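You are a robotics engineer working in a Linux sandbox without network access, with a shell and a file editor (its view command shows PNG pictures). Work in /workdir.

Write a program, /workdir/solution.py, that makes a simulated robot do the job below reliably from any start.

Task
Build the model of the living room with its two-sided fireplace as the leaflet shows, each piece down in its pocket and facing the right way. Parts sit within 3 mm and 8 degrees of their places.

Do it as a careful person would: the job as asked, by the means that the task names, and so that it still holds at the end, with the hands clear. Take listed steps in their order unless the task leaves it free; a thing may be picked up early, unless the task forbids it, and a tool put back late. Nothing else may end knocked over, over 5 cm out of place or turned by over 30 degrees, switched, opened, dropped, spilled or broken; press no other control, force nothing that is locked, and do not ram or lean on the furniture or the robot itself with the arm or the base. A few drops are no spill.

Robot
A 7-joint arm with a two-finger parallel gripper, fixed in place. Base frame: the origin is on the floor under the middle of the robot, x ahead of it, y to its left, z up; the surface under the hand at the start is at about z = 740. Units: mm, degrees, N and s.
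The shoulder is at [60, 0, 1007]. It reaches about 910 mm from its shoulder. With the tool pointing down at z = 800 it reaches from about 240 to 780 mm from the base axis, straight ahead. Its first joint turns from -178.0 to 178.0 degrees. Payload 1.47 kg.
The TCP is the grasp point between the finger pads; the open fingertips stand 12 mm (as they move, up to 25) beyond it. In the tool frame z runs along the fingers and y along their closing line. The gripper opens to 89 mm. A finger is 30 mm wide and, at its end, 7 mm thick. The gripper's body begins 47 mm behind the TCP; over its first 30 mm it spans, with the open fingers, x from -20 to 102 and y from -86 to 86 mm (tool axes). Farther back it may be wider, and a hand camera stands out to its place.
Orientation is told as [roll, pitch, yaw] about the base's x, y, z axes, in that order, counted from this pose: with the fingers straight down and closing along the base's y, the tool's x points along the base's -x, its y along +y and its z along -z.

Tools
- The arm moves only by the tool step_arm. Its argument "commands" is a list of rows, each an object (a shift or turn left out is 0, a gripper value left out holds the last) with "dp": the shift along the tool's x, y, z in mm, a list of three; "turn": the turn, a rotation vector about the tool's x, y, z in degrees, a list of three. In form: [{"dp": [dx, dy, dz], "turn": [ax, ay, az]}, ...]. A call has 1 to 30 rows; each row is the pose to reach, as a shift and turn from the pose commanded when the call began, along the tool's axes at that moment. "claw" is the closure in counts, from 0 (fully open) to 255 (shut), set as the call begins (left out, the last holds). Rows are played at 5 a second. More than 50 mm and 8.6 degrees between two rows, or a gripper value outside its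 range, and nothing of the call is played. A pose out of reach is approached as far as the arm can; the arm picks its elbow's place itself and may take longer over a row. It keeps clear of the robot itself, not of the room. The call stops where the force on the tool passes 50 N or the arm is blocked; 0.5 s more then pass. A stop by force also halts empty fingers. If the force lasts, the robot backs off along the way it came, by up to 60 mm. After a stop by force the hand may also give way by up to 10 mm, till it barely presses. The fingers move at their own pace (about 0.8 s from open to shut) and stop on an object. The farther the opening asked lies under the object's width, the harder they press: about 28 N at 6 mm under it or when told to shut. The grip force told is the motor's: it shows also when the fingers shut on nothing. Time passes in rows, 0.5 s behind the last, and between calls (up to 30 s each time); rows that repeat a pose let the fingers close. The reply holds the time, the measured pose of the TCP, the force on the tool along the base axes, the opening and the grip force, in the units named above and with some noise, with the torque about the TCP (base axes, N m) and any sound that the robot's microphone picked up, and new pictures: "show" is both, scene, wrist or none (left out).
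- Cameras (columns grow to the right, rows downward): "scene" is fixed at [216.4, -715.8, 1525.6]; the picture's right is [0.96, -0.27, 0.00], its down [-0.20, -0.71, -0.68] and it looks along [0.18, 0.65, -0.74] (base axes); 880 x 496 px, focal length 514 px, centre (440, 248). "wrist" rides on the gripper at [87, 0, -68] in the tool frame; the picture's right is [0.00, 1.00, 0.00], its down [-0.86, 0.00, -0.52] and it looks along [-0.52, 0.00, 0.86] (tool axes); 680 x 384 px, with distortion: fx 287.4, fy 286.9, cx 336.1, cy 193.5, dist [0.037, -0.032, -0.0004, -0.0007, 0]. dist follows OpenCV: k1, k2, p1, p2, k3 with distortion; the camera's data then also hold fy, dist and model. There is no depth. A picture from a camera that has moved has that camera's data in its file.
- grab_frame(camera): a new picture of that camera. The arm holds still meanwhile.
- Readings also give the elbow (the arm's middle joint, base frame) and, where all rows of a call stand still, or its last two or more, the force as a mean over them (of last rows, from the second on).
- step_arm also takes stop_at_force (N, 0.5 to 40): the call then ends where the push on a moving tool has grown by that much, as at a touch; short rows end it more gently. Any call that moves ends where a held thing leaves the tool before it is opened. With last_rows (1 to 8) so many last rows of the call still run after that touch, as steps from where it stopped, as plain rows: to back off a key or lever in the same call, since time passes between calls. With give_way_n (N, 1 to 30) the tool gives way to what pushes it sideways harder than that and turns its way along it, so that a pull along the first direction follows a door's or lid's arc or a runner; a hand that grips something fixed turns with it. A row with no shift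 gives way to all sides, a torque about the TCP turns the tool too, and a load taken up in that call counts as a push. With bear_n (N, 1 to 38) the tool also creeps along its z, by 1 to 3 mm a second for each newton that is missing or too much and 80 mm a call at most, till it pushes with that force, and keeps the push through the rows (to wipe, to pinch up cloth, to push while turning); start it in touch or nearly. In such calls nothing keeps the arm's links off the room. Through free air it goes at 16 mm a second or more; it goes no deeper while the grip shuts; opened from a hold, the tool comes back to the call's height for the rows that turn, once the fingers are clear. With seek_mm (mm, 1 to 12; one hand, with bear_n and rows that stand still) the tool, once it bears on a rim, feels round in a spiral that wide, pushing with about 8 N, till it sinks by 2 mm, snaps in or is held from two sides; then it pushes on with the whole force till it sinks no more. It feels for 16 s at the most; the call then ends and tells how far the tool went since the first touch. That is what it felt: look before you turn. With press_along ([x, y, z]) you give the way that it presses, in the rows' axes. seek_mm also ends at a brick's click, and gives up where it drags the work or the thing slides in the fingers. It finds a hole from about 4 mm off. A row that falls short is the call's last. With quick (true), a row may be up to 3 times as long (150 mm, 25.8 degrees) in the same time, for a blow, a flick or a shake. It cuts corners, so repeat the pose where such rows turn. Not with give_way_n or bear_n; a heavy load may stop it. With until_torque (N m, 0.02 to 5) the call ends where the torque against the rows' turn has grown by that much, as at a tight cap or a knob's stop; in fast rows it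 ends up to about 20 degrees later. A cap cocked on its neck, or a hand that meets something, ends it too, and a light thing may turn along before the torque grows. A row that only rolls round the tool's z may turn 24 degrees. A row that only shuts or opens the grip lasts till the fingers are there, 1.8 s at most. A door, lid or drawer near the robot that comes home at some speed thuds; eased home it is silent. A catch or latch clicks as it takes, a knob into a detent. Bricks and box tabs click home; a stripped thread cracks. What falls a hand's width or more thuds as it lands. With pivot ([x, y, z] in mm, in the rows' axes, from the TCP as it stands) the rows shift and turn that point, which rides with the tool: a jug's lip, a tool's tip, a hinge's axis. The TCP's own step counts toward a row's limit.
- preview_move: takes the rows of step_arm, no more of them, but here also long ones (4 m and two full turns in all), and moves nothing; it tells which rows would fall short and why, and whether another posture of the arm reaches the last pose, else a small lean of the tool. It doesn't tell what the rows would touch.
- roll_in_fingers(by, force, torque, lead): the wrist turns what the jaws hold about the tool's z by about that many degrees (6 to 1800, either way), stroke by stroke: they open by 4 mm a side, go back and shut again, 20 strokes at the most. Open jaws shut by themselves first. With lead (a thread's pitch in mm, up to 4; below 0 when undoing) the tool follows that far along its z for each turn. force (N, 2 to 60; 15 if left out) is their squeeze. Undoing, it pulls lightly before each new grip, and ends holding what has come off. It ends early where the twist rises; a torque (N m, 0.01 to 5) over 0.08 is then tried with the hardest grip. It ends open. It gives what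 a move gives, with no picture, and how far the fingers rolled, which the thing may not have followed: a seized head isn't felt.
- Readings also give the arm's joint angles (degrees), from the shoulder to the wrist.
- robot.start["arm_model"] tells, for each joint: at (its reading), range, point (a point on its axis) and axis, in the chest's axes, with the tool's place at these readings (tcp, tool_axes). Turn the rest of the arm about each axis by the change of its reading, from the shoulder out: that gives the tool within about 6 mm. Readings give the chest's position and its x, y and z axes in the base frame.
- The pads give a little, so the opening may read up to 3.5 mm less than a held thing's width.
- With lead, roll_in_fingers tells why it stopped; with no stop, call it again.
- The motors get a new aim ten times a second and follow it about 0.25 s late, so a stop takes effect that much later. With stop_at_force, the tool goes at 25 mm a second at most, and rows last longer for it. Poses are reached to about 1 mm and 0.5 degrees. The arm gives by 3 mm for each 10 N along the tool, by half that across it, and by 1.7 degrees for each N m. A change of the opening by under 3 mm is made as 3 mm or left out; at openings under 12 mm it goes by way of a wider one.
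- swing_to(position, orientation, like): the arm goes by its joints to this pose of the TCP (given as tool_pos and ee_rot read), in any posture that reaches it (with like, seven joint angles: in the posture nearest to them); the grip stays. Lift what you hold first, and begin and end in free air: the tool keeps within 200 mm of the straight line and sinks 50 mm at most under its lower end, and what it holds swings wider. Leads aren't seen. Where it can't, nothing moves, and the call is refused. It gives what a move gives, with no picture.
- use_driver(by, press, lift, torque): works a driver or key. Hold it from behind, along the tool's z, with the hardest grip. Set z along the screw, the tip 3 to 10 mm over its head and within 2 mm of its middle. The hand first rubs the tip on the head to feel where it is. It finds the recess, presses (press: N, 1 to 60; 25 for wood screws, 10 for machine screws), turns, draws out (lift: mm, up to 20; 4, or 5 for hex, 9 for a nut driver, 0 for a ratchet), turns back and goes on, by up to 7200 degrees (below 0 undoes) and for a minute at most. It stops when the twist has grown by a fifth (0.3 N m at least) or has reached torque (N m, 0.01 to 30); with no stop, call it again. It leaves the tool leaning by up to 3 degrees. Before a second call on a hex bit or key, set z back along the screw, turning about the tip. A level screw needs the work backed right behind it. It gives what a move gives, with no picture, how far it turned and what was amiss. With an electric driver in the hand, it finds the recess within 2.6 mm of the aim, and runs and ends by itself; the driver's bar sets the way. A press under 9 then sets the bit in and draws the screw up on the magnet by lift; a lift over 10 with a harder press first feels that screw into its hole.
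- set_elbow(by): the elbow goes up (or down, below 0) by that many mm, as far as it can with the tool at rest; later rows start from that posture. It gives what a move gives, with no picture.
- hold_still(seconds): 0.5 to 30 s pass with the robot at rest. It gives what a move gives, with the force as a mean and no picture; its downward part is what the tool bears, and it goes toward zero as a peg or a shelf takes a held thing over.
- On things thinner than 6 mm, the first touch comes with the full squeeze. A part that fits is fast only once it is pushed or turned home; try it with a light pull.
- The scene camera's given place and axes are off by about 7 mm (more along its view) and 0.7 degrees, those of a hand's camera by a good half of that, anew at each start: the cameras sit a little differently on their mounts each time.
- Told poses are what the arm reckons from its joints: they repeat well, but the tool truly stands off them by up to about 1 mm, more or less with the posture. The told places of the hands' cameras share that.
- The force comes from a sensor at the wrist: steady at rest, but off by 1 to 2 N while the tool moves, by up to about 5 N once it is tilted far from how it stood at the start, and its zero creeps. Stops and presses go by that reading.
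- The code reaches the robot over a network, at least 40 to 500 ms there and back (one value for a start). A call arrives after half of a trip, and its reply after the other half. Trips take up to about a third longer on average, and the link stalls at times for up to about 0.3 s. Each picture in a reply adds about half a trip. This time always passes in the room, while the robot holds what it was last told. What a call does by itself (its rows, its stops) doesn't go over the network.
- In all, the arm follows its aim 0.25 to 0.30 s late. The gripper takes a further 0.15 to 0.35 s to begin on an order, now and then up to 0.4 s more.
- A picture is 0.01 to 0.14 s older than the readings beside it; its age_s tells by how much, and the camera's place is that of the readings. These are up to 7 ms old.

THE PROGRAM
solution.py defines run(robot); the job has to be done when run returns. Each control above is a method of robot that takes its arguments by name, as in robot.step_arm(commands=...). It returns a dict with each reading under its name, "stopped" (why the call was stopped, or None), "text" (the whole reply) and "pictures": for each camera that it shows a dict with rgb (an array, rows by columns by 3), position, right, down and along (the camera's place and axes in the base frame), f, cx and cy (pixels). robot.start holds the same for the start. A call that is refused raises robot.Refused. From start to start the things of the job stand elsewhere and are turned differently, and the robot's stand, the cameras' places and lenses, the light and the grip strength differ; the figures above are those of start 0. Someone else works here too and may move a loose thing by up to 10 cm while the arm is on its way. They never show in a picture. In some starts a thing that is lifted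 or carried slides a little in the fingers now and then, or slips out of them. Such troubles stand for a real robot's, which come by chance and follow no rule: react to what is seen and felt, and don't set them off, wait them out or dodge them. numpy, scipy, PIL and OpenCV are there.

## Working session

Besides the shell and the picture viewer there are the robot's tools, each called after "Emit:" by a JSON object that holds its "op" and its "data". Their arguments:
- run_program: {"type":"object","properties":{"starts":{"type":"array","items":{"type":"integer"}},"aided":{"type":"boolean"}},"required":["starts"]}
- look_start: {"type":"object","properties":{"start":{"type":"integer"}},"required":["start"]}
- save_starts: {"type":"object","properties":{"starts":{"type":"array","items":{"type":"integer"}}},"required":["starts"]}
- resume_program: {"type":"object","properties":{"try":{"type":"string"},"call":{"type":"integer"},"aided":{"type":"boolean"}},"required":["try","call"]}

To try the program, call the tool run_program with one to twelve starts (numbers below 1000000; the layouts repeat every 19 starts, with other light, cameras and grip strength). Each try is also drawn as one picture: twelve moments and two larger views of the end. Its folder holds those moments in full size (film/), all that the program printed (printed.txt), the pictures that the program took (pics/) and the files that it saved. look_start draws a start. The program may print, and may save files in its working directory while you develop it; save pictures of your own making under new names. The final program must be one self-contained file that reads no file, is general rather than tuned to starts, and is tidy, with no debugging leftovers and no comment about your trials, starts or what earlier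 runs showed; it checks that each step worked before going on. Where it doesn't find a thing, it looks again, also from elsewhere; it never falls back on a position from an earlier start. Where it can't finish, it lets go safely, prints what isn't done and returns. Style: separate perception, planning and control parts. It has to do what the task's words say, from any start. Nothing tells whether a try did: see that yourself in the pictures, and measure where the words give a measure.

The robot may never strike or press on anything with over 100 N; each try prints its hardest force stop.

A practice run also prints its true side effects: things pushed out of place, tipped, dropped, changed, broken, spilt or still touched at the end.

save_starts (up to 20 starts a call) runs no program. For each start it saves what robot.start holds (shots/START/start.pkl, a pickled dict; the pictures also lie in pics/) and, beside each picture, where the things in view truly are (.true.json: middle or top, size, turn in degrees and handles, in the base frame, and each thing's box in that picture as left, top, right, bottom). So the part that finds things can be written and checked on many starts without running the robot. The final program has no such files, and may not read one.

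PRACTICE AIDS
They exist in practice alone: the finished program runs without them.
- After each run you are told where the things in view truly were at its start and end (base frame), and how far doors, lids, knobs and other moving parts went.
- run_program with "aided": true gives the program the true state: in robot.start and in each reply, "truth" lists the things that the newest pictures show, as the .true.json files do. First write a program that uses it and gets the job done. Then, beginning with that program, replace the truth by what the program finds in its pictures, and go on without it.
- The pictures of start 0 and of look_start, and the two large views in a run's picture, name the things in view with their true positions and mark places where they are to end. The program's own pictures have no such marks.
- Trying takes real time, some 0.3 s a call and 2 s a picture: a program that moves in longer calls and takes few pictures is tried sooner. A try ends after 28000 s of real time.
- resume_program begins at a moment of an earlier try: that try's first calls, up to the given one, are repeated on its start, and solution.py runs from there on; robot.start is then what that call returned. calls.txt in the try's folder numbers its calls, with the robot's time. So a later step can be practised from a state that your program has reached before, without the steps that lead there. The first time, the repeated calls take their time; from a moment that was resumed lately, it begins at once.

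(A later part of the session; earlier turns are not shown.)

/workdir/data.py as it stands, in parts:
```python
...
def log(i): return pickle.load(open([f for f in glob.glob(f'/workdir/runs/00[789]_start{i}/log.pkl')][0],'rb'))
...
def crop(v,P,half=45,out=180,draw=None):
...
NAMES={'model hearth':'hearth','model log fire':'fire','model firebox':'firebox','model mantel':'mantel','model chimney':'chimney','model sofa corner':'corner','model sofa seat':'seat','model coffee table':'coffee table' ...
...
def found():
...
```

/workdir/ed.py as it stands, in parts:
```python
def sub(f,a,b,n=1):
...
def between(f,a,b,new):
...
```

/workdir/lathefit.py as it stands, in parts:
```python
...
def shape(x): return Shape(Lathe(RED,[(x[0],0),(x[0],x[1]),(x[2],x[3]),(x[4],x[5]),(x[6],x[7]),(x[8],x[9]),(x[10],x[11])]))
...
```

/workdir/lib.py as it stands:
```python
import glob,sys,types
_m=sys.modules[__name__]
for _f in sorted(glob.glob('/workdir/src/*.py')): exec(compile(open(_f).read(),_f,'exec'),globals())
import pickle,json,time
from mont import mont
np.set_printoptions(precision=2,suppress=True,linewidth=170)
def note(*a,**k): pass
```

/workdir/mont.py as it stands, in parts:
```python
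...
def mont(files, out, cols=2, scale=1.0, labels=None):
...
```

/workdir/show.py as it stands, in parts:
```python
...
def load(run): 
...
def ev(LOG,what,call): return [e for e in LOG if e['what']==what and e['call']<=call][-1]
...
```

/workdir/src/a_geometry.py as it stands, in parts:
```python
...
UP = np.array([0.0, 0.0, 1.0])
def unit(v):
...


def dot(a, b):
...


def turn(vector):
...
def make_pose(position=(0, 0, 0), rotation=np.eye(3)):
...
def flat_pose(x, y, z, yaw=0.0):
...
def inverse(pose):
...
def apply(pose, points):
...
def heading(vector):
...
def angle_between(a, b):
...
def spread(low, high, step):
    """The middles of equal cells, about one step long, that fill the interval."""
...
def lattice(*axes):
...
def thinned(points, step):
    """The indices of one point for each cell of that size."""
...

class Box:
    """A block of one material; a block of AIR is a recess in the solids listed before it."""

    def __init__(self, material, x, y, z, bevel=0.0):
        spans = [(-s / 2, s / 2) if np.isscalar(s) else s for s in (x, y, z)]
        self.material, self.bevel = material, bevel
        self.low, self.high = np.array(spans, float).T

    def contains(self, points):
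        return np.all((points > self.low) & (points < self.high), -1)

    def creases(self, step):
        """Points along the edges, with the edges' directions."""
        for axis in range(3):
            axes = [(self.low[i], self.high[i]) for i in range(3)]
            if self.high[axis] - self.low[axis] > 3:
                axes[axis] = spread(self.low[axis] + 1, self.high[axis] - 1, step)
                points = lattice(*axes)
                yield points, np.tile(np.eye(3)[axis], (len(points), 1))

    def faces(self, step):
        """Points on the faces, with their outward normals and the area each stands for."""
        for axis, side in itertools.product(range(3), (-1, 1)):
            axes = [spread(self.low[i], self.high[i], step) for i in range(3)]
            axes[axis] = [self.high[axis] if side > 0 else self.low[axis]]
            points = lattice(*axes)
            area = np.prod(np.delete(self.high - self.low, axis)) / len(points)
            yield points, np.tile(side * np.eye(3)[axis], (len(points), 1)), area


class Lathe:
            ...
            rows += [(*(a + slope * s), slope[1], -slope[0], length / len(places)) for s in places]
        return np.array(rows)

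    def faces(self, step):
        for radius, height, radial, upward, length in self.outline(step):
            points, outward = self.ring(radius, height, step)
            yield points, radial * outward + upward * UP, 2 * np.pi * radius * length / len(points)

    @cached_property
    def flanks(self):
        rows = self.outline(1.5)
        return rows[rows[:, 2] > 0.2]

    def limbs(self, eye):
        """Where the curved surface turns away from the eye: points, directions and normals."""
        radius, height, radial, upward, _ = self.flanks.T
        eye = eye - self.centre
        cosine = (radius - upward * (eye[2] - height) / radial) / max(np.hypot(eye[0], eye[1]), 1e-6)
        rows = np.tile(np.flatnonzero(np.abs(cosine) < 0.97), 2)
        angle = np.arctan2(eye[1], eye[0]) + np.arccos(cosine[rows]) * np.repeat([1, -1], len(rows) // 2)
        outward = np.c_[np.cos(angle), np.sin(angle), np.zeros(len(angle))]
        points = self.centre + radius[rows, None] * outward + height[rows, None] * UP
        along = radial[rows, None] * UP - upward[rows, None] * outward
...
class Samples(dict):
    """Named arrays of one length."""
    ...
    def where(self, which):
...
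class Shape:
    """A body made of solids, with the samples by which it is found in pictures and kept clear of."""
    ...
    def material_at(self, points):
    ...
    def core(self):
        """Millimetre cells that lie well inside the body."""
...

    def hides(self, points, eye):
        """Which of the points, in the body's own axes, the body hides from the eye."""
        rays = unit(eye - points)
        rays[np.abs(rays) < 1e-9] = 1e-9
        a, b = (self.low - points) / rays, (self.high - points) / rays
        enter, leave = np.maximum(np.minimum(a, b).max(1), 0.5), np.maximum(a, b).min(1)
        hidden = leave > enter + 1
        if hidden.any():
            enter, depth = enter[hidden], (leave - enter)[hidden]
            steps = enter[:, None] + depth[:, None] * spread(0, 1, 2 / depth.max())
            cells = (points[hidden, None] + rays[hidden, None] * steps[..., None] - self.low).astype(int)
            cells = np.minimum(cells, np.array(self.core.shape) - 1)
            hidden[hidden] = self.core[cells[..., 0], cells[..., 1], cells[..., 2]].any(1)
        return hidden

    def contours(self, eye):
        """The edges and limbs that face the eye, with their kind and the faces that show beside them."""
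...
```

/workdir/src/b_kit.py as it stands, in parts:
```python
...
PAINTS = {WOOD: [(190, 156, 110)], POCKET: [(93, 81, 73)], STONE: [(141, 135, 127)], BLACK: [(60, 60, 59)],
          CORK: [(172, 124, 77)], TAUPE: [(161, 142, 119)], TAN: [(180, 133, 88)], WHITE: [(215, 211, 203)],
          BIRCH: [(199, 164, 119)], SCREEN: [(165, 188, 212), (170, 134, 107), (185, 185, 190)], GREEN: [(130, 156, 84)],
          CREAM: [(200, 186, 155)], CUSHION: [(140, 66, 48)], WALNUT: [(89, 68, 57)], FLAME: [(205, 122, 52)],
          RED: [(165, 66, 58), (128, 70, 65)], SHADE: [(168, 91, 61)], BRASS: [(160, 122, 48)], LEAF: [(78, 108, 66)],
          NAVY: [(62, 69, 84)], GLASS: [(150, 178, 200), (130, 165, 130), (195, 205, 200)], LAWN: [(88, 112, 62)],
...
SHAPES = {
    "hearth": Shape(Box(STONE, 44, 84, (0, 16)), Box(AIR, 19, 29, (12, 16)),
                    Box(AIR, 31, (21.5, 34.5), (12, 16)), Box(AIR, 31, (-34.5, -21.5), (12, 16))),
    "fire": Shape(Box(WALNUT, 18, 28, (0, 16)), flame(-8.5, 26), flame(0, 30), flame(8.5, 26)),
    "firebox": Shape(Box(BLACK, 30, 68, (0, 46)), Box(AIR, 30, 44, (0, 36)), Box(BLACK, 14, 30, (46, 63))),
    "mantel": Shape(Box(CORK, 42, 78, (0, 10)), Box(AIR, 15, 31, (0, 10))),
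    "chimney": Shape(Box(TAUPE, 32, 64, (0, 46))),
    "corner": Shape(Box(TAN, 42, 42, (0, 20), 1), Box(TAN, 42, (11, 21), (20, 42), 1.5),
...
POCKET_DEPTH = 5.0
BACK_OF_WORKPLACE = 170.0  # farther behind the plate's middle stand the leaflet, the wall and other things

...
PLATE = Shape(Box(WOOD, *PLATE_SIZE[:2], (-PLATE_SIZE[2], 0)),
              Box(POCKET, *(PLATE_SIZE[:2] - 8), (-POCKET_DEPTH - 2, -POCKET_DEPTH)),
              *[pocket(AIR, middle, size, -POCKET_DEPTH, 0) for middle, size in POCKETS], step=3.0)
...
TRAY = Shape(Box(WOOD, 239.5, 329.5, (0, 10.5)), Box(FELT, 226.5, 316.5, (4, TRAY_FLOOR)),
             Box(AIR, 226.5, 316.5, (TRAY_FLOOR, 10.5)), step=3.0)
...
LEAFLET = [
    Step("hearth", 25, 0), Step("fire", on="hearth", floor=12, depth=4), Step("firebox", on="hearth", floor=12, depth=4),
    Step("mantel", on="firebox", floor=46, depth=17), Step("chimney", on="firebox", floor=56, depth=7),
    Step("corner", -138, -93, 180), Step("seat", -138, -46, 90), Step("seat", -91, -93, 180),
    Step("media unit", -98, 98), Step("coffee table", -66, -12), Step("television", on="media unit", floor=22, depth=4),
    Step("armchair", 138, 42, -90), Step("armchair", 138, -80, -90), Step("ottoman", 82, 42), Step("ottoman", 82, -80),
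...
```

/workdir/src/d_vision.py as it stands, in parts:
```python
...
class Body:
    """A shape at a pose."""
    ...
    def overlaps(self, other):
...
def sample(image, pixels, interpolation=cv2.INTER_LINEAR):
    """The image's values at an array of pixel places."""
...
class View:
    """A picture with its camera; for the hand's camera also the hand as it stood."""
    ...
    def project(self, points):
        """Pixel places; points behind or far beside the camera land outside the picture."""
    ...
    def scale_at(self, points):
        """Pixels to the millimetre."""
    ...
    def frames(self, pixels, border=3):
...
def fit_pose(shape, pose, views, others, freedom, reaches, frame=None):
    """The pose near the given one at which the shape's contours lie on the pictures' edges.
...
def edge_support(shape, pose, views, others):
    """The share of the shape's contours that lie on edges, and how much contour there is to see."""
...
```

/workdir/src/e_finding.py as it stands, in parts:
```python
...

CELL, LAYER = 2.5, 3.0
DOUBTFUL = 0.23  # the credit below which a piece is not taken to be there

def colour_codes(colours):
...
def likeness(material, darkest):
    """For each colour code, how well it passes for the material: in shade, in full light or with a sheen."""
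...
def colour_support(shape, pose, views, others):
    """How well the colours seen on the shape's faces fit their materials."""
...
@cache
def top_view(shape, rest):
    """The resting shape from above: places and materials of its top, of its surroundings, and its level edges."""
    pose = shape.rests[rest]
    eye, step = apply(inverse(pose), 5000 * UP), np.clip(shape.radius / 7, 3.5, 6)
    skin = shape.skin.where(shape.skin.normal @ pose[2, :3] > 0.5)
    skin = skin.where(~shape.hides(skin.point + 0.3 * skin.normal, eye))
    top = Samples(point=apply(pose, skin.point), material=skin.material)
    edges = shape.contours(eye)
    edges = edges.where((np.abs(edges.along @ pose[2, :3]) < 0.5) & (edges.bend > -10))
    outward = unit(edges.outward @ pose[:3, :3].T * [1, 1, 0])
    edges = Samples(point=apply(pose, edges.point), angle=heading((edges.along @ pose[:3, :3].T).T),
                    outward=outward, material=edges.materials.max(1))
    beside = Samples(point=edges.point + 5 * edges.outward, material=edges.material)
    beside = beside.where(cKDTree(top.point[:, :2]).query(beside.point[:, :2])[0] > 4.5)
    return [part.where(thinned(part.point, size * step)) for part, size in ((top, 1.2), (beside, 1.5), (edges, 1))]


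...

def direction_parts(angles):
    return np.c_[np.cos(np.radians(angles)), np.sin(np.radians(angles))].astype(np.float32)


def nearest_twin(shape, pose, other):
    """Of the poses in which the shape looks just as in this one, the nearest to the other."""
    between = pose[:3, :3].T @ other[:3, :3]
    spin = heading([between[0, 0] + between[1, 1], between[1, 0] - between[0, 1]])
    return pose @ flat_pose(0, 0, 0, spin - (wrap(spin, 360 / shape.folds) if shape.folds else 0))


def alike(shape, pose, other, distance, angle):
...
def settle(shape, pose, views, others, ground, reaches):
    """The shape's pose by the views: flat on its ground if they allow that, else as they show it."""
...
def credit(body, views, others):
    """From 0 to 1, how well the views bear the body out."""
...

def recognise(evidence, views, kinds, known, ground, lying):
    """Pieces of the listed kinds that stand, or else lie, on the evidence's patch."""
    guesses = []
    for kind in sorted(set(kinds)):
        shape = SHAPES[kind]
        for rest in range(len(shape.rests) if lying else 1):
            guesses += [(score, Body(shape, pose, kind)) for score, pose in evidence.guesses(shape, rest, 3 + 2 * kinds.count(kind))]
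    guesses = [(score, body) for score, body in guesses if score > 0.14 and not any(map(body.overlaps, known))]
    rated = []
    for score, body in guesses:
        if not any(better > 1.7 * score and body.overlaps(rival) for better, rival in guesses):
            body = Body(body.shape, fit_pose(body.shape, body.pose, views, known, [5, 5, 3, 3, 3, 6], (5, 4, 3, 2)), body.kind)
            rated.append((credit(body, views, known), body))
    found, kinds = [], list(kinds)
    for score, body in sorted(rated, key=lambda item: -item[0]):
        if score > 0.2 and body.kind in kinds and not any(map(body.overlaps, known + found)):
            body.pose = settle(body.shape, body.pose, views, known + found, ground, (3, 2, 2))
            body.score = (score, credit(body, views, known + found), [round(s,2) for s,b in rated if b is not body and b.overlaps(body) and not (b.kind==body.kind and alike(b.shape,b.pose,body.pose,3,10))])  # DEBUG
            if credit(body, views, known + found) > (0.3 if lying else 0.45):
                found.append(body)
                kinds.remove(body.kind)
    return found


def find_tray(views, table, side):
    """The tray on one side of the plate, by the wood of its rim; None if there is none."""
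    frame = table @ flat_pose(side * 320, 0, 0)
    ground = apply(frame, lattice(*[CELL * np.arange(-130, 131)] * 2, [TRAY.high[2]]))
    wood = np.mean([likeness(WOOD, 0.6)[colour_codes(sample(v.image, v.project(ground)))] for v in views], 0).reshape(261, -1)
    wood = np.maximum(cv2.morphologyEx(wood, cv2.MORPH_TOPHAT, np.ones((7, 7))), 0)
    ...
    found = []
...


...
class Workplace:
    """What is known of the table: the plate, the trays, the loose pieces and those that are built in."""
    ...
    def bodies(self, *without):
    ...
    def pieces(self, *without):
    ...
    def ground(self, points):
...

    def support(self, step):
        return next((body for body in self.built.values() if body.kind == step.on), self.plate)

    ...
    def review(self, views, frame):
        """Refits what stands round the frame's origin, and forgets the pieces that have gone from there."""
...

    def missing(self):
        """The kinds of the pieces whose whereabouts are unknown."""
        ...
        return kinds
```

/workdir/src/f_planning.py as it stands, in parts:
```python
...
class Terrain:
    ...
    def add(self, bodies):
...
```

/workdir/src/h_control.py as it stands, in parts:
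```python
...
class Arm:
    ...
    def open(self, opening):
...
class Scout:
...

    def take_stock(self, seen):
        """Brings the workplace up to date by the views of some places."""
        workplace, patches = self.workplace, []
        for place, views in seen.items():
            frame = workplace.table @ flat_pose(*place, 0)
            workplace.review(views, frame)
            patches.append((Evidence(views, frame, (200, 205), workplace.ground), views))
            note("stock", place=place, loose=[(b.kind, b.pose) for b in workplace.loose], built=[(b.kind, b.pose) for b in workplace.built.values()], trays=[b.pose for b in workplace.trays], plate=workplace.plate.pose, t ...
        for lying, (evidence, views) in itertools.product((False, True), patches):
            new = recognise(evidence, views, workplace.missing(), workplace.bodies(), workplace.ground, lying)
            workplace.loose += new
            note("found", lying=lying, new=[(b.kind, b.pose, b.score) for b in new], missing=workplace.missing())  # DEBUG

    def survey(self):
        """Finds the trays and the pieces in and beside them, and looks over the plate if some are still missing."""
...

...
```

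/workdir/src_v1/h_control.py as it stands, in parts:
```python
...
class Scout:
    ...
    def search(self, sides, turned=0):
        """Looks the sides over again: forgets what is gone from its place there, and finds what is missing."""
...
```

```bash
cd /workdir && export OMP_NUM_THREADS=1 OPENBLAS_NUM_THREADS=1
python3 - <<'E'
from ed import *
f='e_finding.py'
between(f,'@cache\ndef top_view','def direction_parts','''@cache
def top_view(shape):
    """The upright shape from above: places and materials of its top, of its surroundings, and its level edges."""
    eye, step = 5000 * UP, np.clip(shape.radius / 7, 3.5, 6)
    top = shape.skin.where(shape.skin.normal[:, 2] > 0.5)
    top = top.where(~shape.hides(top.point + 0.3 * top.normal, eye))
    edges = shape.contours(eye)
    edges = edges.where((np.abs(edges.along[:, 2]) < 0.5) & (edges.bend > -10))
    beside = Samples(point=edges.point + 5 * unit(edges.outward * [1, 1, 0]), material=edges.materials.max(1))
    beside = beside.where(cKDTree(top.point[:, :2]).query(beside.point[:, :2])[0] > 4.5)
    return [part.where(thinned(part.point, size * step)) for part, size in ((top, 1.2), (beside, 1.5), (edges, 1))]


@cache
def all_round(shape):
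    """A few samples from all over the shape: of its skin and of its sharp edges."""
    return [part.where(scattered(part.point, 48)) for part in (shape.skin, shape.edges.where(shape.edges.bend > 40))]


def doubled(along):
    """The cosine and sine of twice the heading of these directions, shortened for those that aren't level."""
    x, y = along[..., 0], along[..., 1]
    return np.stack([x * x - y * y, 2 * x * y], -1).astype(np.float32)


def distinct(shape, options, count):
    """The best of the (score, pose) options that differ from each other."""
    chosen = []
    for score, pose in sorted(options, key=itemgetter(0), reverse=True):
        if len(chosen) < count and not any(alike(shape, pose, other, 12, 25) for _, other in chosen):
            chosen.append((score, pose))
    return chosen


class Evidence:
    """The colours and level edges on which several views agree, in layers above a patch of ground."""

    def __init__(self, views, frame, ground):
        self.frame = frame
        self.ground = apply(frame, lattice(*[CELL * np.arange(-PATCH, PATCH + 1)] * 2, [0])).reshape(2 * PATCH + 1, -1, 3)
        self.ground[..., 2] = ground(self.ground)
        self.views = [(view, cv2.GaussianBlur(view.image, (0, 0), 0.5 * CELL * view.scale_at(frame[:3, 3]).clip(0.5, 2)))
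                      for view in views]
        self.layer, self.colour = cache(self.layer), cache(self.colour)

    def layer(self, level):
        """Each view's colour codes and share of the vote, and the edges' doubled directions."""
        codes, shares, edges = [], [], []
        for view, image in self.views:
            pixels = view.project(self.ground + UP * level * LAYER)
            colours = sample(image, pixels)
            shades = np.log(colours + 15)
            shades = 3 * shades - 2 * shades.mean(-1, keepdims=True)
            dx, dy = (cv2.Sobel(shades, -1, *order, scale=0.125) for order in ((0, 1), (1, 0)))
            xx, yy, xy = dot(dx, dx), dot(dy, dy), dot(dx, dy)
            edges.append(np.array([yy - xx, -2 * xy]) / (xx + yy + 0.006))
            codes.append(colour_codes(colours))
            shares.append(cv2.erode(sample(view.open_mask, pixels, cv2.INTER_NEAREST), np.ones((3, 3))))
        shares = np.array(shares, np.float32) / np.maximum(np.sum(shares, 0), min(2.5, len(shares))).astype(np.float32)
        return np.array(codes), shares, (shares[:, None] * edges).sum(0)

    def colour(self, material, level):
        codes, shares, _ = self.layer(level)
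        return (likeness(material, 0.6)[codes] * shares).sum(0)


class UprightSearch(Evidence):
    """Tries a shape upright at every place and turn on the ground."""

    least_credit = 0.5

    def scores(self, shape, yaw):
        size, rotation = 2 * (PATCH - BORDER) + 1, turn(UP * yaw)
        top, beside, edges = top_view(shape)

        def windows(part):
            cells = np.rint(part.point @ rotation.T / [CELL, CELL, LAYER]).astype(int)
            corners = np.clip(cells[:, :2] + BORDER, 0, 2 * BORDER)
            return [(level, np.s_[..., i:i + size, j:j + size]) for (i, j), level in zip(corners, cells[:, 2])]

        inside, outside = (sum(self.colour(material, level)[window] for material, (level, window)
                               in zip(part.material, windows(part))) / max(part.count, 1) for part in (top, beside))
        outline = sum(np.tensordot(parts, self.layer(level)[2][window], 1)
                      for parts, (level, window) in zip(doubled(edges.along @ rotation.T), windows(edges))) / edges.count
        return (np.maximum(outline, 0) + 0.5 * np.maximum(inside - outside, 0)) * (0.25 + inside)

    def guesses(self, shape, count, _known):
        """The most promising poses of the shape, as (score, pose)."""
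        options, period = [], 360 / shape.folds if shape.folds else 1
        for yaw in spread(0, period, np.degrees(4.5 / np.linalg.norm(shape.high[:2]))):
            scores = self.scores(shape, yaw)
            peaks = np.flatnonzero(scores == cv2.dilate(scores, np.ones((9, 9))))
            for peak in peaks[np.argsort(-scores.flat[peaks])[:4]]:
                place = self.ground[tuple(np.add(np.unravel_index(peak, scores.shape), BORDER))]
                options.append((scores.flat[peak], flat_pose(*place, yaw + heading(self.frame[:3, 0]))))
        return distinct(shape, options, count)


class TumbledSearch(Evidence):
    """Lets many poses of a shape, turned every which way, climb toward where they explain the views best."""

    least_credit = 0.4

    def __init__(self, views, frame):
        super().__init__(views, frame, lambda _: frame[2, 3])
        self.random = np.random.default_rng(0)

    @cached_property
    def edges(self):
        return np.stack([self.layer(level)[2] for level in range(LEVELS)], -1).reshape(2, -1).T.copy()

    def cells(self, points):
        cells = np.rint(points * np.float32([1 / CELL, 1 / CELL, 1 / LAYER])).astype(np.int32) + np.int32([PATCH, PATCH, 0])
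        return np.ravel_multi_index(np.moveaxis(cells, -1, 0), (*self.ground.shape[:2], LEVELS), mode="clip")

    def taken(self, known):
        """For each cell, whether one of the known bodies fills it."""
        taken = np.zeros((*self.ground.shape[:2], LEVELS), bool)
        for body in known:
            taken.flat[self.cells(apply(inverse(self.frame) @ body.pose, body.shape.filling))] = True
        return taken.ravel()

    def colours(self, shape, known):
        """For each cell, the share of the views that show any of the shape's colours there, and those of each material."""
        tables = [likeness(material, 0.45) for material in np.unique(all_round(shape)[0].material)]
        volumes = np.array([np.stack([(table[codes] * shares).sum(0) for codes, shares, _ in map(self.layer, range(LEVELS))], -1).ravel()
                            for table in (np.max(tables, 0), *tables)])
        volumes[:, self.taken(known)] = -0.5
        return volumes

    def scores(self, shape, colours, places, rotations):
        skin, edges = all_round(shape)
        places, rotations = places[:, None].astype(np.float32), rotations.transpose(0, 2, 1).astype(np.float32)
        points = (skin.point - skin.normal - shape.middle).astype(np.float32) @ rotations + places
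        cells, upward = self.cells(points), np.maximum(rotations[..., 2] @ skin.normal.T, 1e-3)
        own = colours[np.unique(skin.material, return_inverse=True)[1] + 1, cells]
        inside = (np.where(points[..., 2] > -2, colours[0, cells], -0.5).mean(1) + np.average(own, 1, upward)) / 2
        seen = self.edges[self.cells((edges.point - shape.middle).astype(np.float32) @ rotations + places)]
        along = doubled(edges.along.astype(np.float32) @ rotations)
        shown = np.clip(0.8 + rotations[..., 2] @ edges.outward.T, 0, 1)
        outline = dot(dot(seen, along), shown) / (dot(np.hypot(along[..., 0], along[..., 1]), shown) + 1)
        return (np.maximum(outline, 0) + 0.7 * inside) * np.maximum(inside, 0)

    def guesses(self, shape, count, known):
        """The most promising poses of the shape, as (score, pose)."""
        colours, size = self.colours(shape, known), (*self.ground.shape[:2], LEVELS)
        reach = round(0.6 * shape.radius / CELL)
        chance = ndimage.uniform_filter(colours[0].reshape(size), reach).clip(0) ** 4
        chance = (chance * ndimage.uniform_filter(np.square(self.edges).sum(1).reshape(size), 3 * reach).clip(0)).ravel() + np.float64(1e-12)
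        places = np.transpose(np.unravel_index(self.random.choice(chance.size, 30000, p=chance / chance.sum()), size))
        places, rotations = (places - [PATCH, PATCH, 0]) * [CELL, CELL, LAYER], Rotation.random(len(places), self.random).as_matrix()
        scores = self.scores(shape, colours, places, rotations)
        for climbers, stride in zip((800, 600, 400, 300, 200, 150, 100, 60), (6, 5, 4, 3, 2.5, 2, 1.5, 1)):
            best = np.argsort(-scores)[:climbers]
            steps = self.random.normal(0, stride, (climbers, 20, 6)) * np.linspace(0, 1, 20)[:, None] ** 0.5
            places = (places[best, None] + steps[..., :3]).reshape(-1, 3)
            rotations = turn(steps[..., 3:].reshape(-1, 3) * 90 / shape.radius) @ np.repeat(rotations[best], 20, 0)
            scores = self.scores(shape, colours, places, rotations)
            best = scores.reshape(climbers, 20).argmax(1) + 20 * np.arange(climbers)
            places, rotations, scores = places[best], rotations[best], scores[best]
        poses = [self.frame @ make_pose(place - rotation @ shape.middle, rotation) for place, rotation in zip(places, rotations)]
        return distinct(shape, zip(scores, poses), count)


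''')
between(f,'def direction_parts','def nearest_twin','')
sub(f,'CELL, LAYER = 2.5, 3.0\n','CELL, LAYER, LEVELS = 2.5, 3.0, 40\nPATCH, BORDER = 110, 24  # in cells: half the side of the ground that is searched at a time, and of the largest piece\n')
sub('a_geometry.py','class Box:','''def scattered(points, count):
    """The indices of so many of the points, as far from each other as can be."""
    chosen, distances = [0], np.inf
    while len(chosen) < min(count, len(points)):
        distances = np.minimum(distances, np.linalg.norm(points - points[chosen[-1]], axis=1))
        chosen.append(distances.argmax())
    return chosen


class Box:''')
sub('a_geometry.py','''    def hides(self, points, eye):
        """Which of the points, in''','''    @cached_property
    def filling(self):
        """Points all through the body."""
        return 2 * np.argwhere(self.core[1::2, 1::2, 1::2]) + 1.5 + self.low

    def hides(self, points, eye):
        """Which of the points, in''')
E
cat > scat.py <<'E'
from show import *
from data import NAMES,crop
def scatter(r):
    S=pickle.load(open(f'/workdir/runs/{r}/scatter.pkl','rb'));s=S[0]
    W=Workplace(s['table'],Body(PLATE,s['plate'],'plate'),[Body(TRAY,q,'tray') for q in s['trays']],[Body(SHAPES[k],q,k) for k,q in s['loose']],{LEAFLET[i]:Body(SHAPES[LEAFLET[i].kind],q,LEAFLET[i].kind) for i,q in s['built']})
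    seen={s['place']:[View(x,mount=s['mount'],gain=s['gain']) for x in s['readings']] for s in S}
    T=[]
    for x in reversed([x for s in S for x in s['readings']]):
        tr=x['truth']
        for t in (tr if isinstance(tr,list) else sum(tr.values(),[])):
            if t['name'] in NAMES and not any(k==NAMES[t['name']] and np.linalg.norm(c-t['centre'])<40 for k,c,_ in T): T.append((NAMES[t['name']],np.array(t['centre']),t['tilt']))
    return W,seen,T
if __name__=='__main__':
  for r in sys.argv[1:]:
    W,seen,T=scatter(r);print('==',r)
    for place,V in seen.items():
        frame=W.table@flat_pose(*place,0);t=time.time();E=TumbledSearch(V,frame);E.edges;print(place,round(time.time()-t,1))
        for k in sorted(set(W.missing())):
            here=[(c,tl) for kk,c,tl in T if kk==k and np.abs(apply(inverse(frame),c)).max()<180 and not any(b.kind==k and np.linalg.norm(b.middle-c)<5 for b in W.pieces())]
            if not here and k in [kk for kk,_,_ in T]: continue
            t=time.time();S=SHAPES[k];G=E.guesses(S,5,W.bodies());t=time.time()-t;o=[]
            for sc,q in G[:4]:
                f=fit_pose(S,q,V,W.bodies(),[5,5,5,8,8,8],(6,5,4,3,2,2));b=Body(S,f)
                o.append(f"{sc:.2f} c{credit(b,V,W.bodies()):.2f} d{min([np.linalg.norm(b.middle-c) for c,_ in here]+[999]):.0f} t{angle_between(f[:3,2],UP):.0f}")
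            print(f'  {k} {t:.1f}s',[tl for _,tl in here],' | '.join(o),flush=True)
E
python3 scat.py 016_start0 016_start5
```

```text
== 016_start0
(-250, -20) 1.7
  chimney 4.6s [69] 1.34 c0.89 d1 t111 | 1.33 c0.89 d1 t69
  coffee table 0.9s [92] 0.97 c0.47 d6 t89 | 0.85 c0.09 d84 t126 | 0.83 c0.10 d154 t80 | 0.83 c0.11 d131 t90
  lamp 0.7s [] 0.72 c0.06 d999 t98 | 0.71 c0.06 d999 t93 | 0.69 c0.08 d999 t90 | 0.69 c0.09 d999 t96
  ottoman 0.6s [90] 1.20 c0.46 d3 t177 | 1.12 c0.43 d2 t91
  plant 0.7s [] 0.15 c0.08 d999 t51 | 0.14 c0.01 d999 t82 | 0.14 c0.02 d999 t70 | 0.14 c0.02 d999 t73
  television 0.8s [96] 0.82 c0.10 d148 t138 | 0.81 c0.15 d195 t72 | 0.80 c0.16 d91 t25 | 0.80 c0.10 d172 t24
  vase 0.7s [] 0.38 c0.12 d999 t87 | 0.37 c0.12 d999 t98
(250, -20) 1.7
  fire 0.8s [90] 0.77 c0.19 d99 t124 | 0.77 c0.28 d103 t174 | 0.76 c0.29 d104 t166 | 0.76 c0.24 d101 t170
  lamp 0.7s [] 0.17 c0.07 d999 t172 | 0.15 c0.09 d999 t75 | 0.15 c0.10 d999 t96 | 0.14 c0.07 d999 t153
  ottoman 0.6s [90] 1.15 c0.45 d2 t173
  pedestal 0.7s [180] 1.14 c0.71 d1 t180
  plant 0.7s [] 1.02 c0.58 d999 t86
  seat 0.6s [90] 1.05 c0.70 d1 t89 | 0.76 c0.40 d1 t180 | 0.73 c0.37 d1 t1 | 0.70 c0.45 d0 t89
  vase 0.7s [] 1.02 c0.49 d999 t115 | 1.01 c0.64 d999 t67
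(0, -10) 1.6
  armchair 0.8s [148] 0.98 c0.79 d1 t148 | 0.91 c0.28 d6 t93 | 0.88 c0.46 d2 t147 | 0.87 c0.36 d16 t82
  lamp 0.7s [] 0.79 c0.70 d999 t68 | 0.55 c0.14 d999 t134
  mantel 0.7s [0] 1.31 c0.84 d1 t180 | 1.24 c0.84 d1 t0 | 0.94 c0.84 d1 t0 | 0.93 c0.84 d1 t0
  plant 0.7s [] 0.99 c0.60 d999 t85
  television 0.8s [96] 0.87 c0.11 d193 t25 | 0.83 c0.10 d157 t73 | 0.82 c0.21 d235 t80 | 0.79 c0.23 d314 t82
  vase 0.6s [] 0.81 c0.54 d999 t81 | 0.79 c0.42 d999 t96 | 0.74 c0.41 d999 t136 | 0.73 c0.48 d999 t38
== 016_start5
(-250, -20) 1.7
  fire 0.8s [90] 0.65 c0.24 d25 t112 | 0.64 c0.20 d24 t102 | 0.62 c0.22 d35 t94 | 0.58 c0.19 d32 t120
  lamp 0.7s [] 0.70 c0.10 d999 t95 | 0.70 c0.10 d999 t100 | 0.69 c0.08 d999 t92 | 0.69 c0.09 d999 t91
  mantel 0.6s [0] 0.84 c0.27 d340 t103 | 0.80 c0.27 d340 t78 | 0.79 c0.18 d69 t21 | 0.79 c0.19 d65 t160
  plant 0.7s [] 0.74 c0.70 d999 t0
  seat 0.6s [90] 0.86 c0.26 d10 t20 | 0.85 c0.62 d1 t90 | 0.84 c0.46 d1 t37 | 0.81 c0.32 d2 t99
  television 0.8s [46] 0.87 c0.23 d315 t102 | 0.80 c0.23 d243 t139 | 0.79 c0.20 d249 t156 | 0.79 c0.31 d248 t30
  vase 0.6s [] 0.40 c0.13 d999 t83 | 0.39 c0.13 d999 t97
(250, -20) 1.8
  armchair 0.9s [90] 1.17 c0.70 d1 t90 | 0.93 c0.46 d12 t175 | 0.91 c0.43 d12 t175 | 0.89 c0.40 d1 t90
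  coffee table 0.7s [13] 1.27 c0.85 d1 t168 | 1.23 c0.86 d0 t13 | 1.11 c0.86 d0 t13 | 1.07 c0.84 d1 t167
  lamp 0.6s [] 0.18 c0.20 d999 t94 | 0.16 c0.11 d999 t90 | 0.15 c0.18 d999 t83 | 0.15 c0.11 d999 t94
  plant 0.7s [] 0.21 c0.03 d999 t95 | 0.21 c0.04 d999 t90 | 0.20 c0.03 d999 t81 | 0.20 c0.04 d999 t91
  vase 0.6s [] 0.90 c0.61 d999 t77 | 0.87 c0.50 d999 t106 | 0.80 c0.60 d999 t79
(0, -10) 1.9
  chimney 0.6s [90] 1.31 c0.82 d1 t89 | 1.30 c0.82 d1 t91
  fire 0.6s [90] 0.57 c0.22 d27 t145 | 0.56 c0.21 d24 t126 | 0.55 c0.18 d38 t113 | 0.54 c0.25 d28 t170
  lamp 0.6s [] 0.96 c0.66 d999 t78
  mantel 0.6s [0] 0.74 c0.23 d55 t43 | 0.73 c0.23 d41 t22 | 0.71 c0.26 d55 t60 | 0.71 c0.22 d52 t42
  ottoman 0.6s [90] 1.06 c0.75 d1 t90 | 1.05 c0.40 d4 t169 | 0.99 c0.78 d257 t179 | 0.98 c0.72 d2 t88
  pedestal 0.6s [79] 0.55 c0.15 d51 t92 | 0.48 c0.13 d49 t91 | 0.47 c0.18 d51 t26 | 0.47 c0.33 d1 t78
  plant 0.6s [] 0.75 c0.73 d999 t0
  seat 0.6s [90] 0.85 c0.49 d1 t37 | 0.83 c0.50 d1 t142 | 0.83 c0.69 d1 t90 | 0.82 c0.32 d12 t33
  television 0.7s [46] 0.90 c0.25 d393 t74 | 0.85 c0.25 d382 t96 | 0.85 c0.24 d382 t72 | 0.83 c0.21 d231 t173
  vase 0.6s [] 0.84 c0.55 d999 t80 | 0.83 c0.34 d999 t94 | 0.78 c0.26 d999 t83 | 0.77 c0.39 d999 t79
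```

```bash
cd /workdir && export OMP_NUM_THREADS=1 OPENBLAS_NUM_THREADS=1 && cat > t.py <<'E'
from show import *
from data import NAMES
for r,kind in (('016_start0','ottoman'),('016_start5','pedestal'),('016_start9','ottoman')):
    d,LOG,CALLS,st=load(r);table=ev(LOG,'stock',100)['table'];print(r)
    for n,kw,s in CALLS[150:]:
        tr=s.get('truth') or []
        if s['pictures']:
            o=[(apply(inverse(table),t['centre']).round(0).tolist()[:2],t['tilt']) for t in (tr if isinstance(tr,list) else sum(tr.values(),[])) if NAMES.get(t['name'])==kind and t['tilt']>60]
            if o: print(round(s['time_s']),*[x[0] for x in o],end='; ')
E
python3 t.py
```

```text
016_start0
493 [185.0, -106.0]; 498 [185.0, -106.0]; 520 [185.0, -106.0]; 526 [185.0, -106.0]; 530 [185.0, -106.0]; 557 [185.0, -106.0]; 563 [185.0, -106.0]; 567 [185.0, -106.0]; 591 [185.0, -106.0]; 598 [185.0, -106.0]; 603 [185.0, -106.0]; 627 [185.0, -106.0]; 631 [185.0, -106.0]; 636 [185.0, -106.0]; 657 [185.0, -106.0]; 663 [185.0, -106.0]; 668 [185.0, -106.0]; 693 [185.0, -106.0]; 697 [185.0, -106.0]; 702 [185.0, -106.0]; 726 [185.0, -106.0]; 732 [185.0, -106.0]; 737 [185.0, -106.0]; 764 [185.0, -106.0]; 769 [185.0, -106.0]; 774 [185.0, -106.0]; 795 [185.0, -106.0]; 801 [185.0, -106.0]; 805 [185.0, -106.0]; 827 [185.0, -106.0]; 831 [185.0, -106.0]; 836 [185.0, -106.0]; 861 [185.0, -106.0]; 866 [185.0, -106.0]; 871 [185.0, -106.0]; 888 [185.0, -106.0] [-235.0, 102.0]; 893 [185.0, -106.0] [-235.0, 102.0]; 896 [185.0, -106.0] [-235.0, 102.0]; 900 [185.0, -106.0] [-235.0, 102.0]; 904 [185.0, -106.0] [-235.0, 102.0]; 908 [185.0, -106.0] [-235.0, 102.0]; 912 [185.0, -106.0] [-235.0, 102.0]; 917 [185.0, -106.0] [-235.0, 102.0]; 922 [185.0, -106.0] [-235.0, 102.0]; 926 [185.0, -106.0] [-235.0, 102.0]; 930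 [185.0, -106.0] [-235.0, 102.0]; 934 [185.0, -106.0] [-235.0, 102.0]; 938 [185.0, -106.0] [-235.0, 102.0]; 942 [185.0, -106.0] [-235.0, 102.0]; 947 [185.0, -106.0] [-235.0, 102.0]; 951 [185.0, -106.0] [-235.0, 102.0]; 955 [185.0, -106.0] [-235.0, 102.0]; 959 [185.0, -106.0] [-235.0, 102.0]; 962 [185.0, -106.0] [-235.0, 102.0]; 967 [185.0, -106.0] [-235.0, 102.0]; 971 [185.0, -106.0] [-235.0, 102.0]; 016_start5
764 [-66.0, -15.0]; 769 [-66.0, -15.0]; 774 [-66.0, -15.0]; 796 [-66.0, -15.0]; 803 [-66.0, -15.0]; 808 [-66.0, -15.0]; 837 [-62.0, -9.0]; 843 [-62.0, -9.0]; 847 [-62.0, -9.0]; 864 [-61.0, -9.0]; 868 [-61.0, -9.0]; 872 [-61.0, -9.0]; 875 [-61.0, -9.0]; 879 [-61.0, -9.0]; 882 [-61.0, -9.0]; 887 [-61.0, -9.0]; 892 [-61.0, -9.0]; 896 [-61.0, -9.0]; 900 [-61.0, -9.0]; 903 [-61.0, -9.0]; 906 [-61.0, -9.0]; 911 [-61.0, -9.0]; 915 [-61.0, -9.0]; 918 [-61.0, -9.0]; 922 [-61.0, -9.0]; 926 [-61.0, -9.0]; 930 [-61.0, -9.0]; 933 [-61.0, -9.0]; 937 [-61.0, -9.0]; 941 [-61.0, -9.0]; 016_start9
773 [224.0, 16.0]; 778 [224.0, 16.0]; 782 [224.0, 16.0]; 798 [224.0, 16.0]; 802 [224.0, 16.0]; 805 [224.0, 16.0]; 808 [224.0, 16.0]; 812 [224.0, 16.0]; 816 [224.0, 16.0]; 819 [224.0, 16.0]; 824 [224.0, 16.0]; 828 [224.0, 16.0]; 832 [224.0, 16.0]; 835 [224.0, 16.0]; 838 [224.0, 16.0]; 842 [224.0, 16.0]; 846 [224.0, 16.0]; 850 [224.0, 16.0]; 853 [224.0, 16.0]; 857 [224.0, 16.0]; 860 [224.0, 16.0]; 864 [224.0, 16.0]; 868 [224.0, 16.0]; 872 [224.0, 16.0]; 
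```

```bash
cd /workdir && export OMP_NUM_THREADS=1 OPENBLAS_NUM_THREADS=1 && cat > t.py <<'E'
from scat import *
ims=[]
for r,kinds in (('016_start0',('chimney','coffee table','armchair','pedestal')),('016_start5',('chimney','coffee table','seat')),('016_start9',('mantel',))):
    W,seen,T=scatter(r)
    for kind in kinds:
        c=[c for k,c,t in T if k==kind and t>5][0]
        V=min(seen.items(),key=lambda kv:np.linalg.norm(apply(W.table,[*kv[0],0])-c))[1]
        ims+=[crop(v,c,50,190) for v in V[:7]]
mont(ims,'v/a.png',7)
E
python3 t.py
```

```text
(no output)
```

View /workdir/v/a.png

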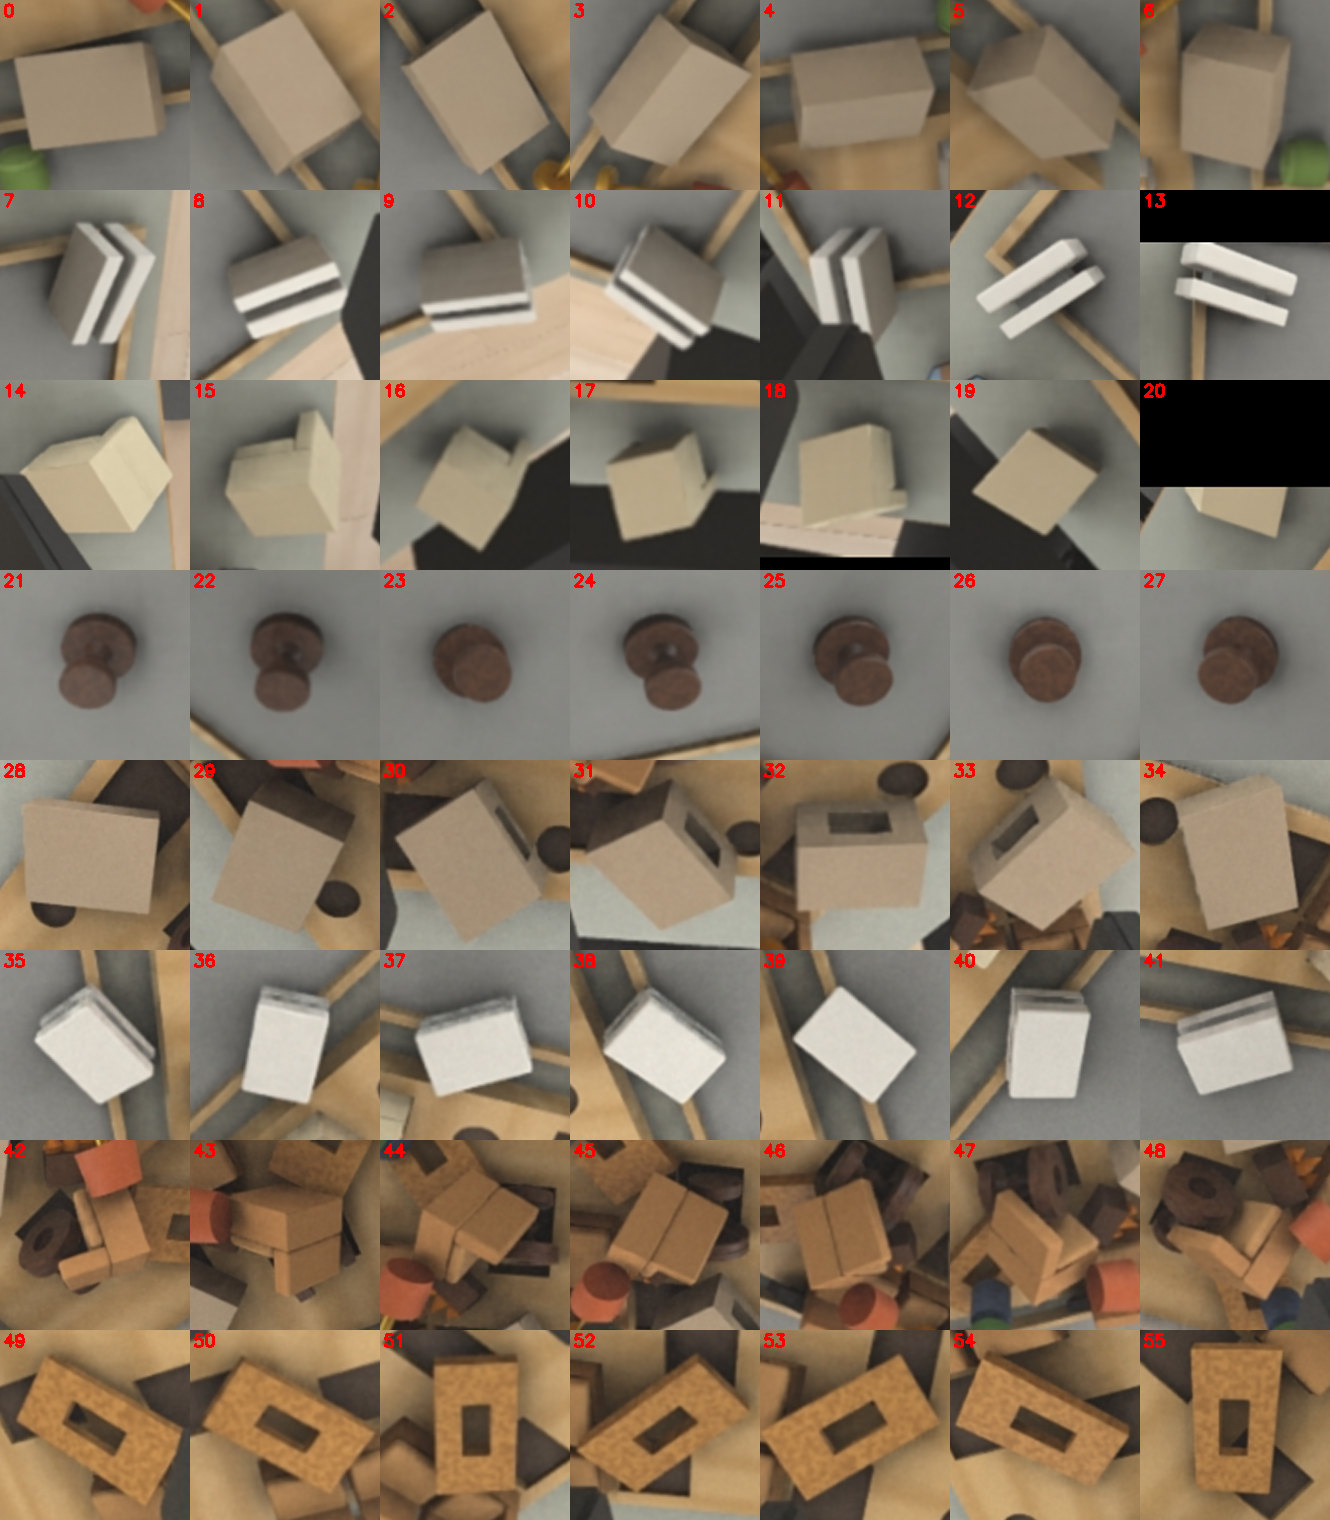

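```bash
cd /workdir && export OMP_NUM_THREADS=1 OPENBLAS_NUM_THREADS=1 && python3 - <<'E'
from ed import *
f='e_finding.py'
sub('b_kit.py','Shape(Box(TAUPE, 32, 64, (0, 46))),','Shape(Box(TAUPE, 32, 64, (0, 46)), Box(AIR, 15, 31, (0, 8))),')
sub(f,'''class Evidence:''','''def novelty(view, image, known):
    """For each pixel, from 0 to 1, how little its colour is accounted for by the known bodies there."""
    codes, covered = colour_codes(image), np.zeros((len(PAINTS) + 1, *view.size[::-1] // 4 + 1), np.uint8)
    for body in known:
        skin = body.shape.skin
        points = apply(body.pose, skin.point)
        pixels = view.project(points)
        shown = view.frames(pixels, 0) & (dot(skin.normal @ body.pose[:3, :3].T, view.eye - points) > 0)
        columns, rows = pixels[shown].astype(int).T // 4
        covered[skin.material[shown], rows, columns] = 1
    explained = np.zeros(codes.shape, np.float32)
    for material in np.flatnonzero(covered.any((1, 2))):
        region = cv2.resize(cv2.dilate(covered[material], np.ones((3, 3))), view.size, interpolation=cv2.INTER_NEAREST)
        explained = np.maximum(explained, region * likeness(material, 0.45)[codes])
    return cv2.dilate(1 - cv2.dilate(np.minimum(1.5 * explained, 1), np.ones((5, 5))), np.ones((11, 11)))


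class Evidence:''')
between(f,'    def __init__(self, views, frame, ground):','            pixels = view.project(self.ground','''    def __init__(self, views, frame, ground, known=()):
        self.views, self.frame = views, frame
        self.ground = apply(frame, lattice(*[CELL * np.arange(-PATCH, PATCH + 1)] * 2, [0])).reshape(2 * PATCH + 1, -1, 3)
        self.ground[..., 2] = ground(self.ground)
        self.images = [cv2.GaussianBlur(view.image, (0, 0), 0.5 * CELL * view.scale_at(frame[:3, 3]).clip(0.5, 2)) for view in views]
        self.weights = [0.5 + 0.5 * novelty(view, image, known) for view, image in zip(views, self.images)]
        self.layer, self.colour = cache(self.layer), cache(self.colour)

    def layer(self, level):
        """Each view's colour codes and share of the vote, and the edges' doubled directions."""
        codes, shown, weights, edges = [], [], [], []
        for view, image, weight in zip(self.views, self.images, self.weights):
''')
between(f,'            shares.append(cv2.erode','        return np.array(codes)','''            shown.append(cv2.erode(sample(view.open_mask, pixels, cv2.INTER_NEAREST), np.ones((3, 3))))
            weights.append(sample(weight, pixels))
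        shares = np.multiply(shown, weights) / np.maximum(np.sum(shown, 0), len(shown) / 2).astype(np.float32)
''')
sub(f,'''    def __init__(self, views, frame):
        super().__init__(views, frame, lambda _: frame[2, 3])
        self.random = np.random.default_rng(0)
''','''    def __init__(self, views, frame, workplace):
        super().__init__(views, frame, lambda _: frame[2, 3], workplace.bodies())
        self.random, self.size = np.random.default_rng(0), (*self.ground.shape[:2], LEVELS)
        self.edges = np.stack([self.layer(level)[2] for level in range(LEVELS)], -1).reshape(2, -1).T.copy()
        self.barred = np.repeat(~workplace.within_bounds(self.ground), LEVELS)
        for body in workplace.bodies():
            self.barred[self.cells(apply(inverse(frame) @ body.pose, body.shape.filling))] = True
''')
between(f,'''    @cached_property
    def edges(self):''','    def cells','')
sub(f,'(*self.ground.shape[:2], LEVELS), mode="clip")','self.size, mode="clip")')
between(f,'    def taken(','    def colours','')
sub(f,'def colours(self, shape, known):','def colours(self, shape):')
sub(f,'self.taken(known)','self.barred')
sub(f,'def guesses(self, shape, count, known):','def guesses(self, shape, count):')
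sub(f,'def guesses(self, shape, count, _known):','def guesses(self, shape, count):')
sub(f,'self.colours(shape, known), (*self.ground.shape[:2], LEVELS)','self.colours(shape), self.size')
sub(f,'''    least_credit = 0.5
''','''    least_credit = 0.5

    def __init__(self, views, frame, workplace):
        super().__init__(views, frame, workplace.ground)
''')
sub(f,'''    def support(self, step):''','''    def within_bounds(self, points):
        local = apply(inverse(self.table), points)[..., :2]
        return np.all((local > WORKPLACE_BOUNDS[0]) & (local < WORKPLACE_BOUNDS[1]), -1)

    def support(self, step):''')
sub('b_kit.py','BACK_OF_WORKPLACE = ','WORKPLACE_BOUNDS = np.array([(-600, -225), (600, 260)])  # the table\'s top round the plate\'s middle\nBACK_OF_WORKPLACE = ')
between(f,'def recognise','def find_tray','''def refined(body, views, others):
    return Body(body.shape, fit_pose(body.shape, body.pose, views, others, [5, 5, 5, 8, 8, 8], (6, 5, 4, 3, 2, 2)), body.kind)


@cache
def look_alikes(shape):
    """The turns about its middle after which the shape fills much the same room."""
    group = Rotation.create_group("O" if shape.folds else "I").as_matrix()
    changes = [make_pose(shape.middle - rotation @ shape.middle, rotation) for rotation in group]
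    options = [(np.mean(shape.material_at(apply(change, shape.filling)) != AIR), change) for change in changes]
    return [change for share, change in distinct(shape, options, len(options)) if share > 0.7]


def right_way_round(body, views, others):
    """The body or a look-alike of it, whichever accounts best for the edges; in doubt the more upright one."""

    def merit(option):
        support, amount = edge_support(option.shape, option.pose, views, others)
        return (support - 0.35) * np.sqrt(amount) * colour_support(option.shape, option.pose, views, others) * (1 + 0.03 * option.pose[2, 2])

    return max((refined(Body(body.shape, body.pose @ change, body.kind), views, others) for change in look_alikes(body.shape)), key=merit)


def recognise(search, workplace):
    """Adds those of the missing pieces that the search turns up to the loose ones; True if there were any."""
    views, missing = search.views, Counter(workplace.missing())
    guesses = [(score, Body(SHAPES[kind], pose, kind)) for kind, count in missing.items()
               for score, pose in search.guesses(SHAPES[kind], 4 + 2 * count) if score > 0.14]
    guesses = [(score, body) for score, body in guesses if not any(map(body.overlaps, workplace.pieces()))]
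    bodies = [refined(body, views, workplace.bodies()) for score, body in guesses
              if not any(better > 1.7 * score and body.overlaps(rival) for better, rival in guesses)]
    rated = [(credit(body, views, workplace.bodies()), body) for body in bodies]
    for score, body in sorted(rated, key=itemgetter(0), reverse=True):
        if score > DOUBTFUL and body.kind in workplace.missing() and not any(map(body.overlaps, workplace.pieces())):
            body = right_way_round(body, views, workplace.bodies())
            body.pose = settle(body.shape, body.pose, views, workplace.bodies(), workplace.ground, (3, 2, 2))
            note("candidate", kind=body.kind, pose=body.pose, first=score, credit=credit(body, views, workplace.bodies()), tumbled=isinstance(search, TumbledSearch), taken=credit(body, views, workplace.bodies()) > search.least_credit)  # DEBUG
            if credit(body, views, workplace.bodies()) > search.least_credit:
                workplace.loose.append(body)
    return Counter(workplace.missing()) != missing


''')
between('h_control.py','    def take_stock','    def survey','''    def take_stock(self, seen):
        """Brings the workplace up to date by the views of some places."""
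        workplace = self.workplace
        patches = [(views, workplace.table @ flat_pose(*place, 0)) for place, views in seen.items()]
        for views, frame in patches:
            note("stock", frame=frame, loose=[(b.kind, b.pose) for b in workplace.loose], built=[(LEAFLET.index(s), b.pose) for s, b in workplace.built.items()], trays=[b.pose for b in workplace.trays], plate=workplace.plate.pose, table=workplace.table, tools=[v.tool for v in views], missing=workplace.missing())  # DEBUG
            workplace.review(views, frame)
        workplace.search(patches)
        note("searched", missing=workplace.missing())  # DEBUG

''')
sub(f,'''    def missing(self):''','''    def search(self, patches):
        """Looks for the missing pieces in the views of some patches: first for upright ones, then for any."""
        for method, (views, frame) in itertools.product((UprightSearch, TumbledSearch), patches):
            while self.missing() and recognise(method(views, frame, self), self) and method is TumbledSearch:
                pass

    def missing(self):''')
E
python3 - <<'E'
s=open('/workdir/scat.py').read()
s=s[:s.index("if __name__")]+'''if __name__=='__main__':
  import lib
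  for r in sys.argv[1:]:
    W,seen,T=scatter(r);print('==',r);t=time.time()
    def nt(what,**e):
        if what=='candidate':
            b=Body(SHAPES[e['kind']],e['pose']);d,tl=min([(np.linalg.norm(b.middle-c),tl) for k,c,tl in T if k==e['kind']]+[(999,0)])
            if e['taken'] or d<15 or e['credit']>.3: print(f"  {'T' if e['tumbled'] else 'U'} {'TAKEN' if e['taken'] else '-'} {e['kind']} {e['first']:.2f}>{e['credit']:.2f} d{d:.0f} tilt {angle_between(b.pose[:3,2],UP):.0f}/{tl}  {time.time()-t:.0f}s",flush=True)
    lib.note=nt
    W.search([(V,W.table@flat_pose(*p,0)) for p,V in seen.items()])
    print('missing',[(k,[apply(inverse(W.table),c).round(0).tolist() for kk,c,_ in T if kk==k]) for k in W.missing()])
    pickle.dump([(b.kind,b.pose) for b in W.loose],open(f'/workdir/runs/{r}/found.pkl','wb'))
'''
open('/workdir/scat.py','w').write(s)
E
/usr/bin/time -v python3 scat.py 016_start0 016_start5 016_start9 2>&1 | grep -v "^\s[A-Z].*:" 
```

```text
bash: line 213: /usr/bin/time: No such file or directory
```

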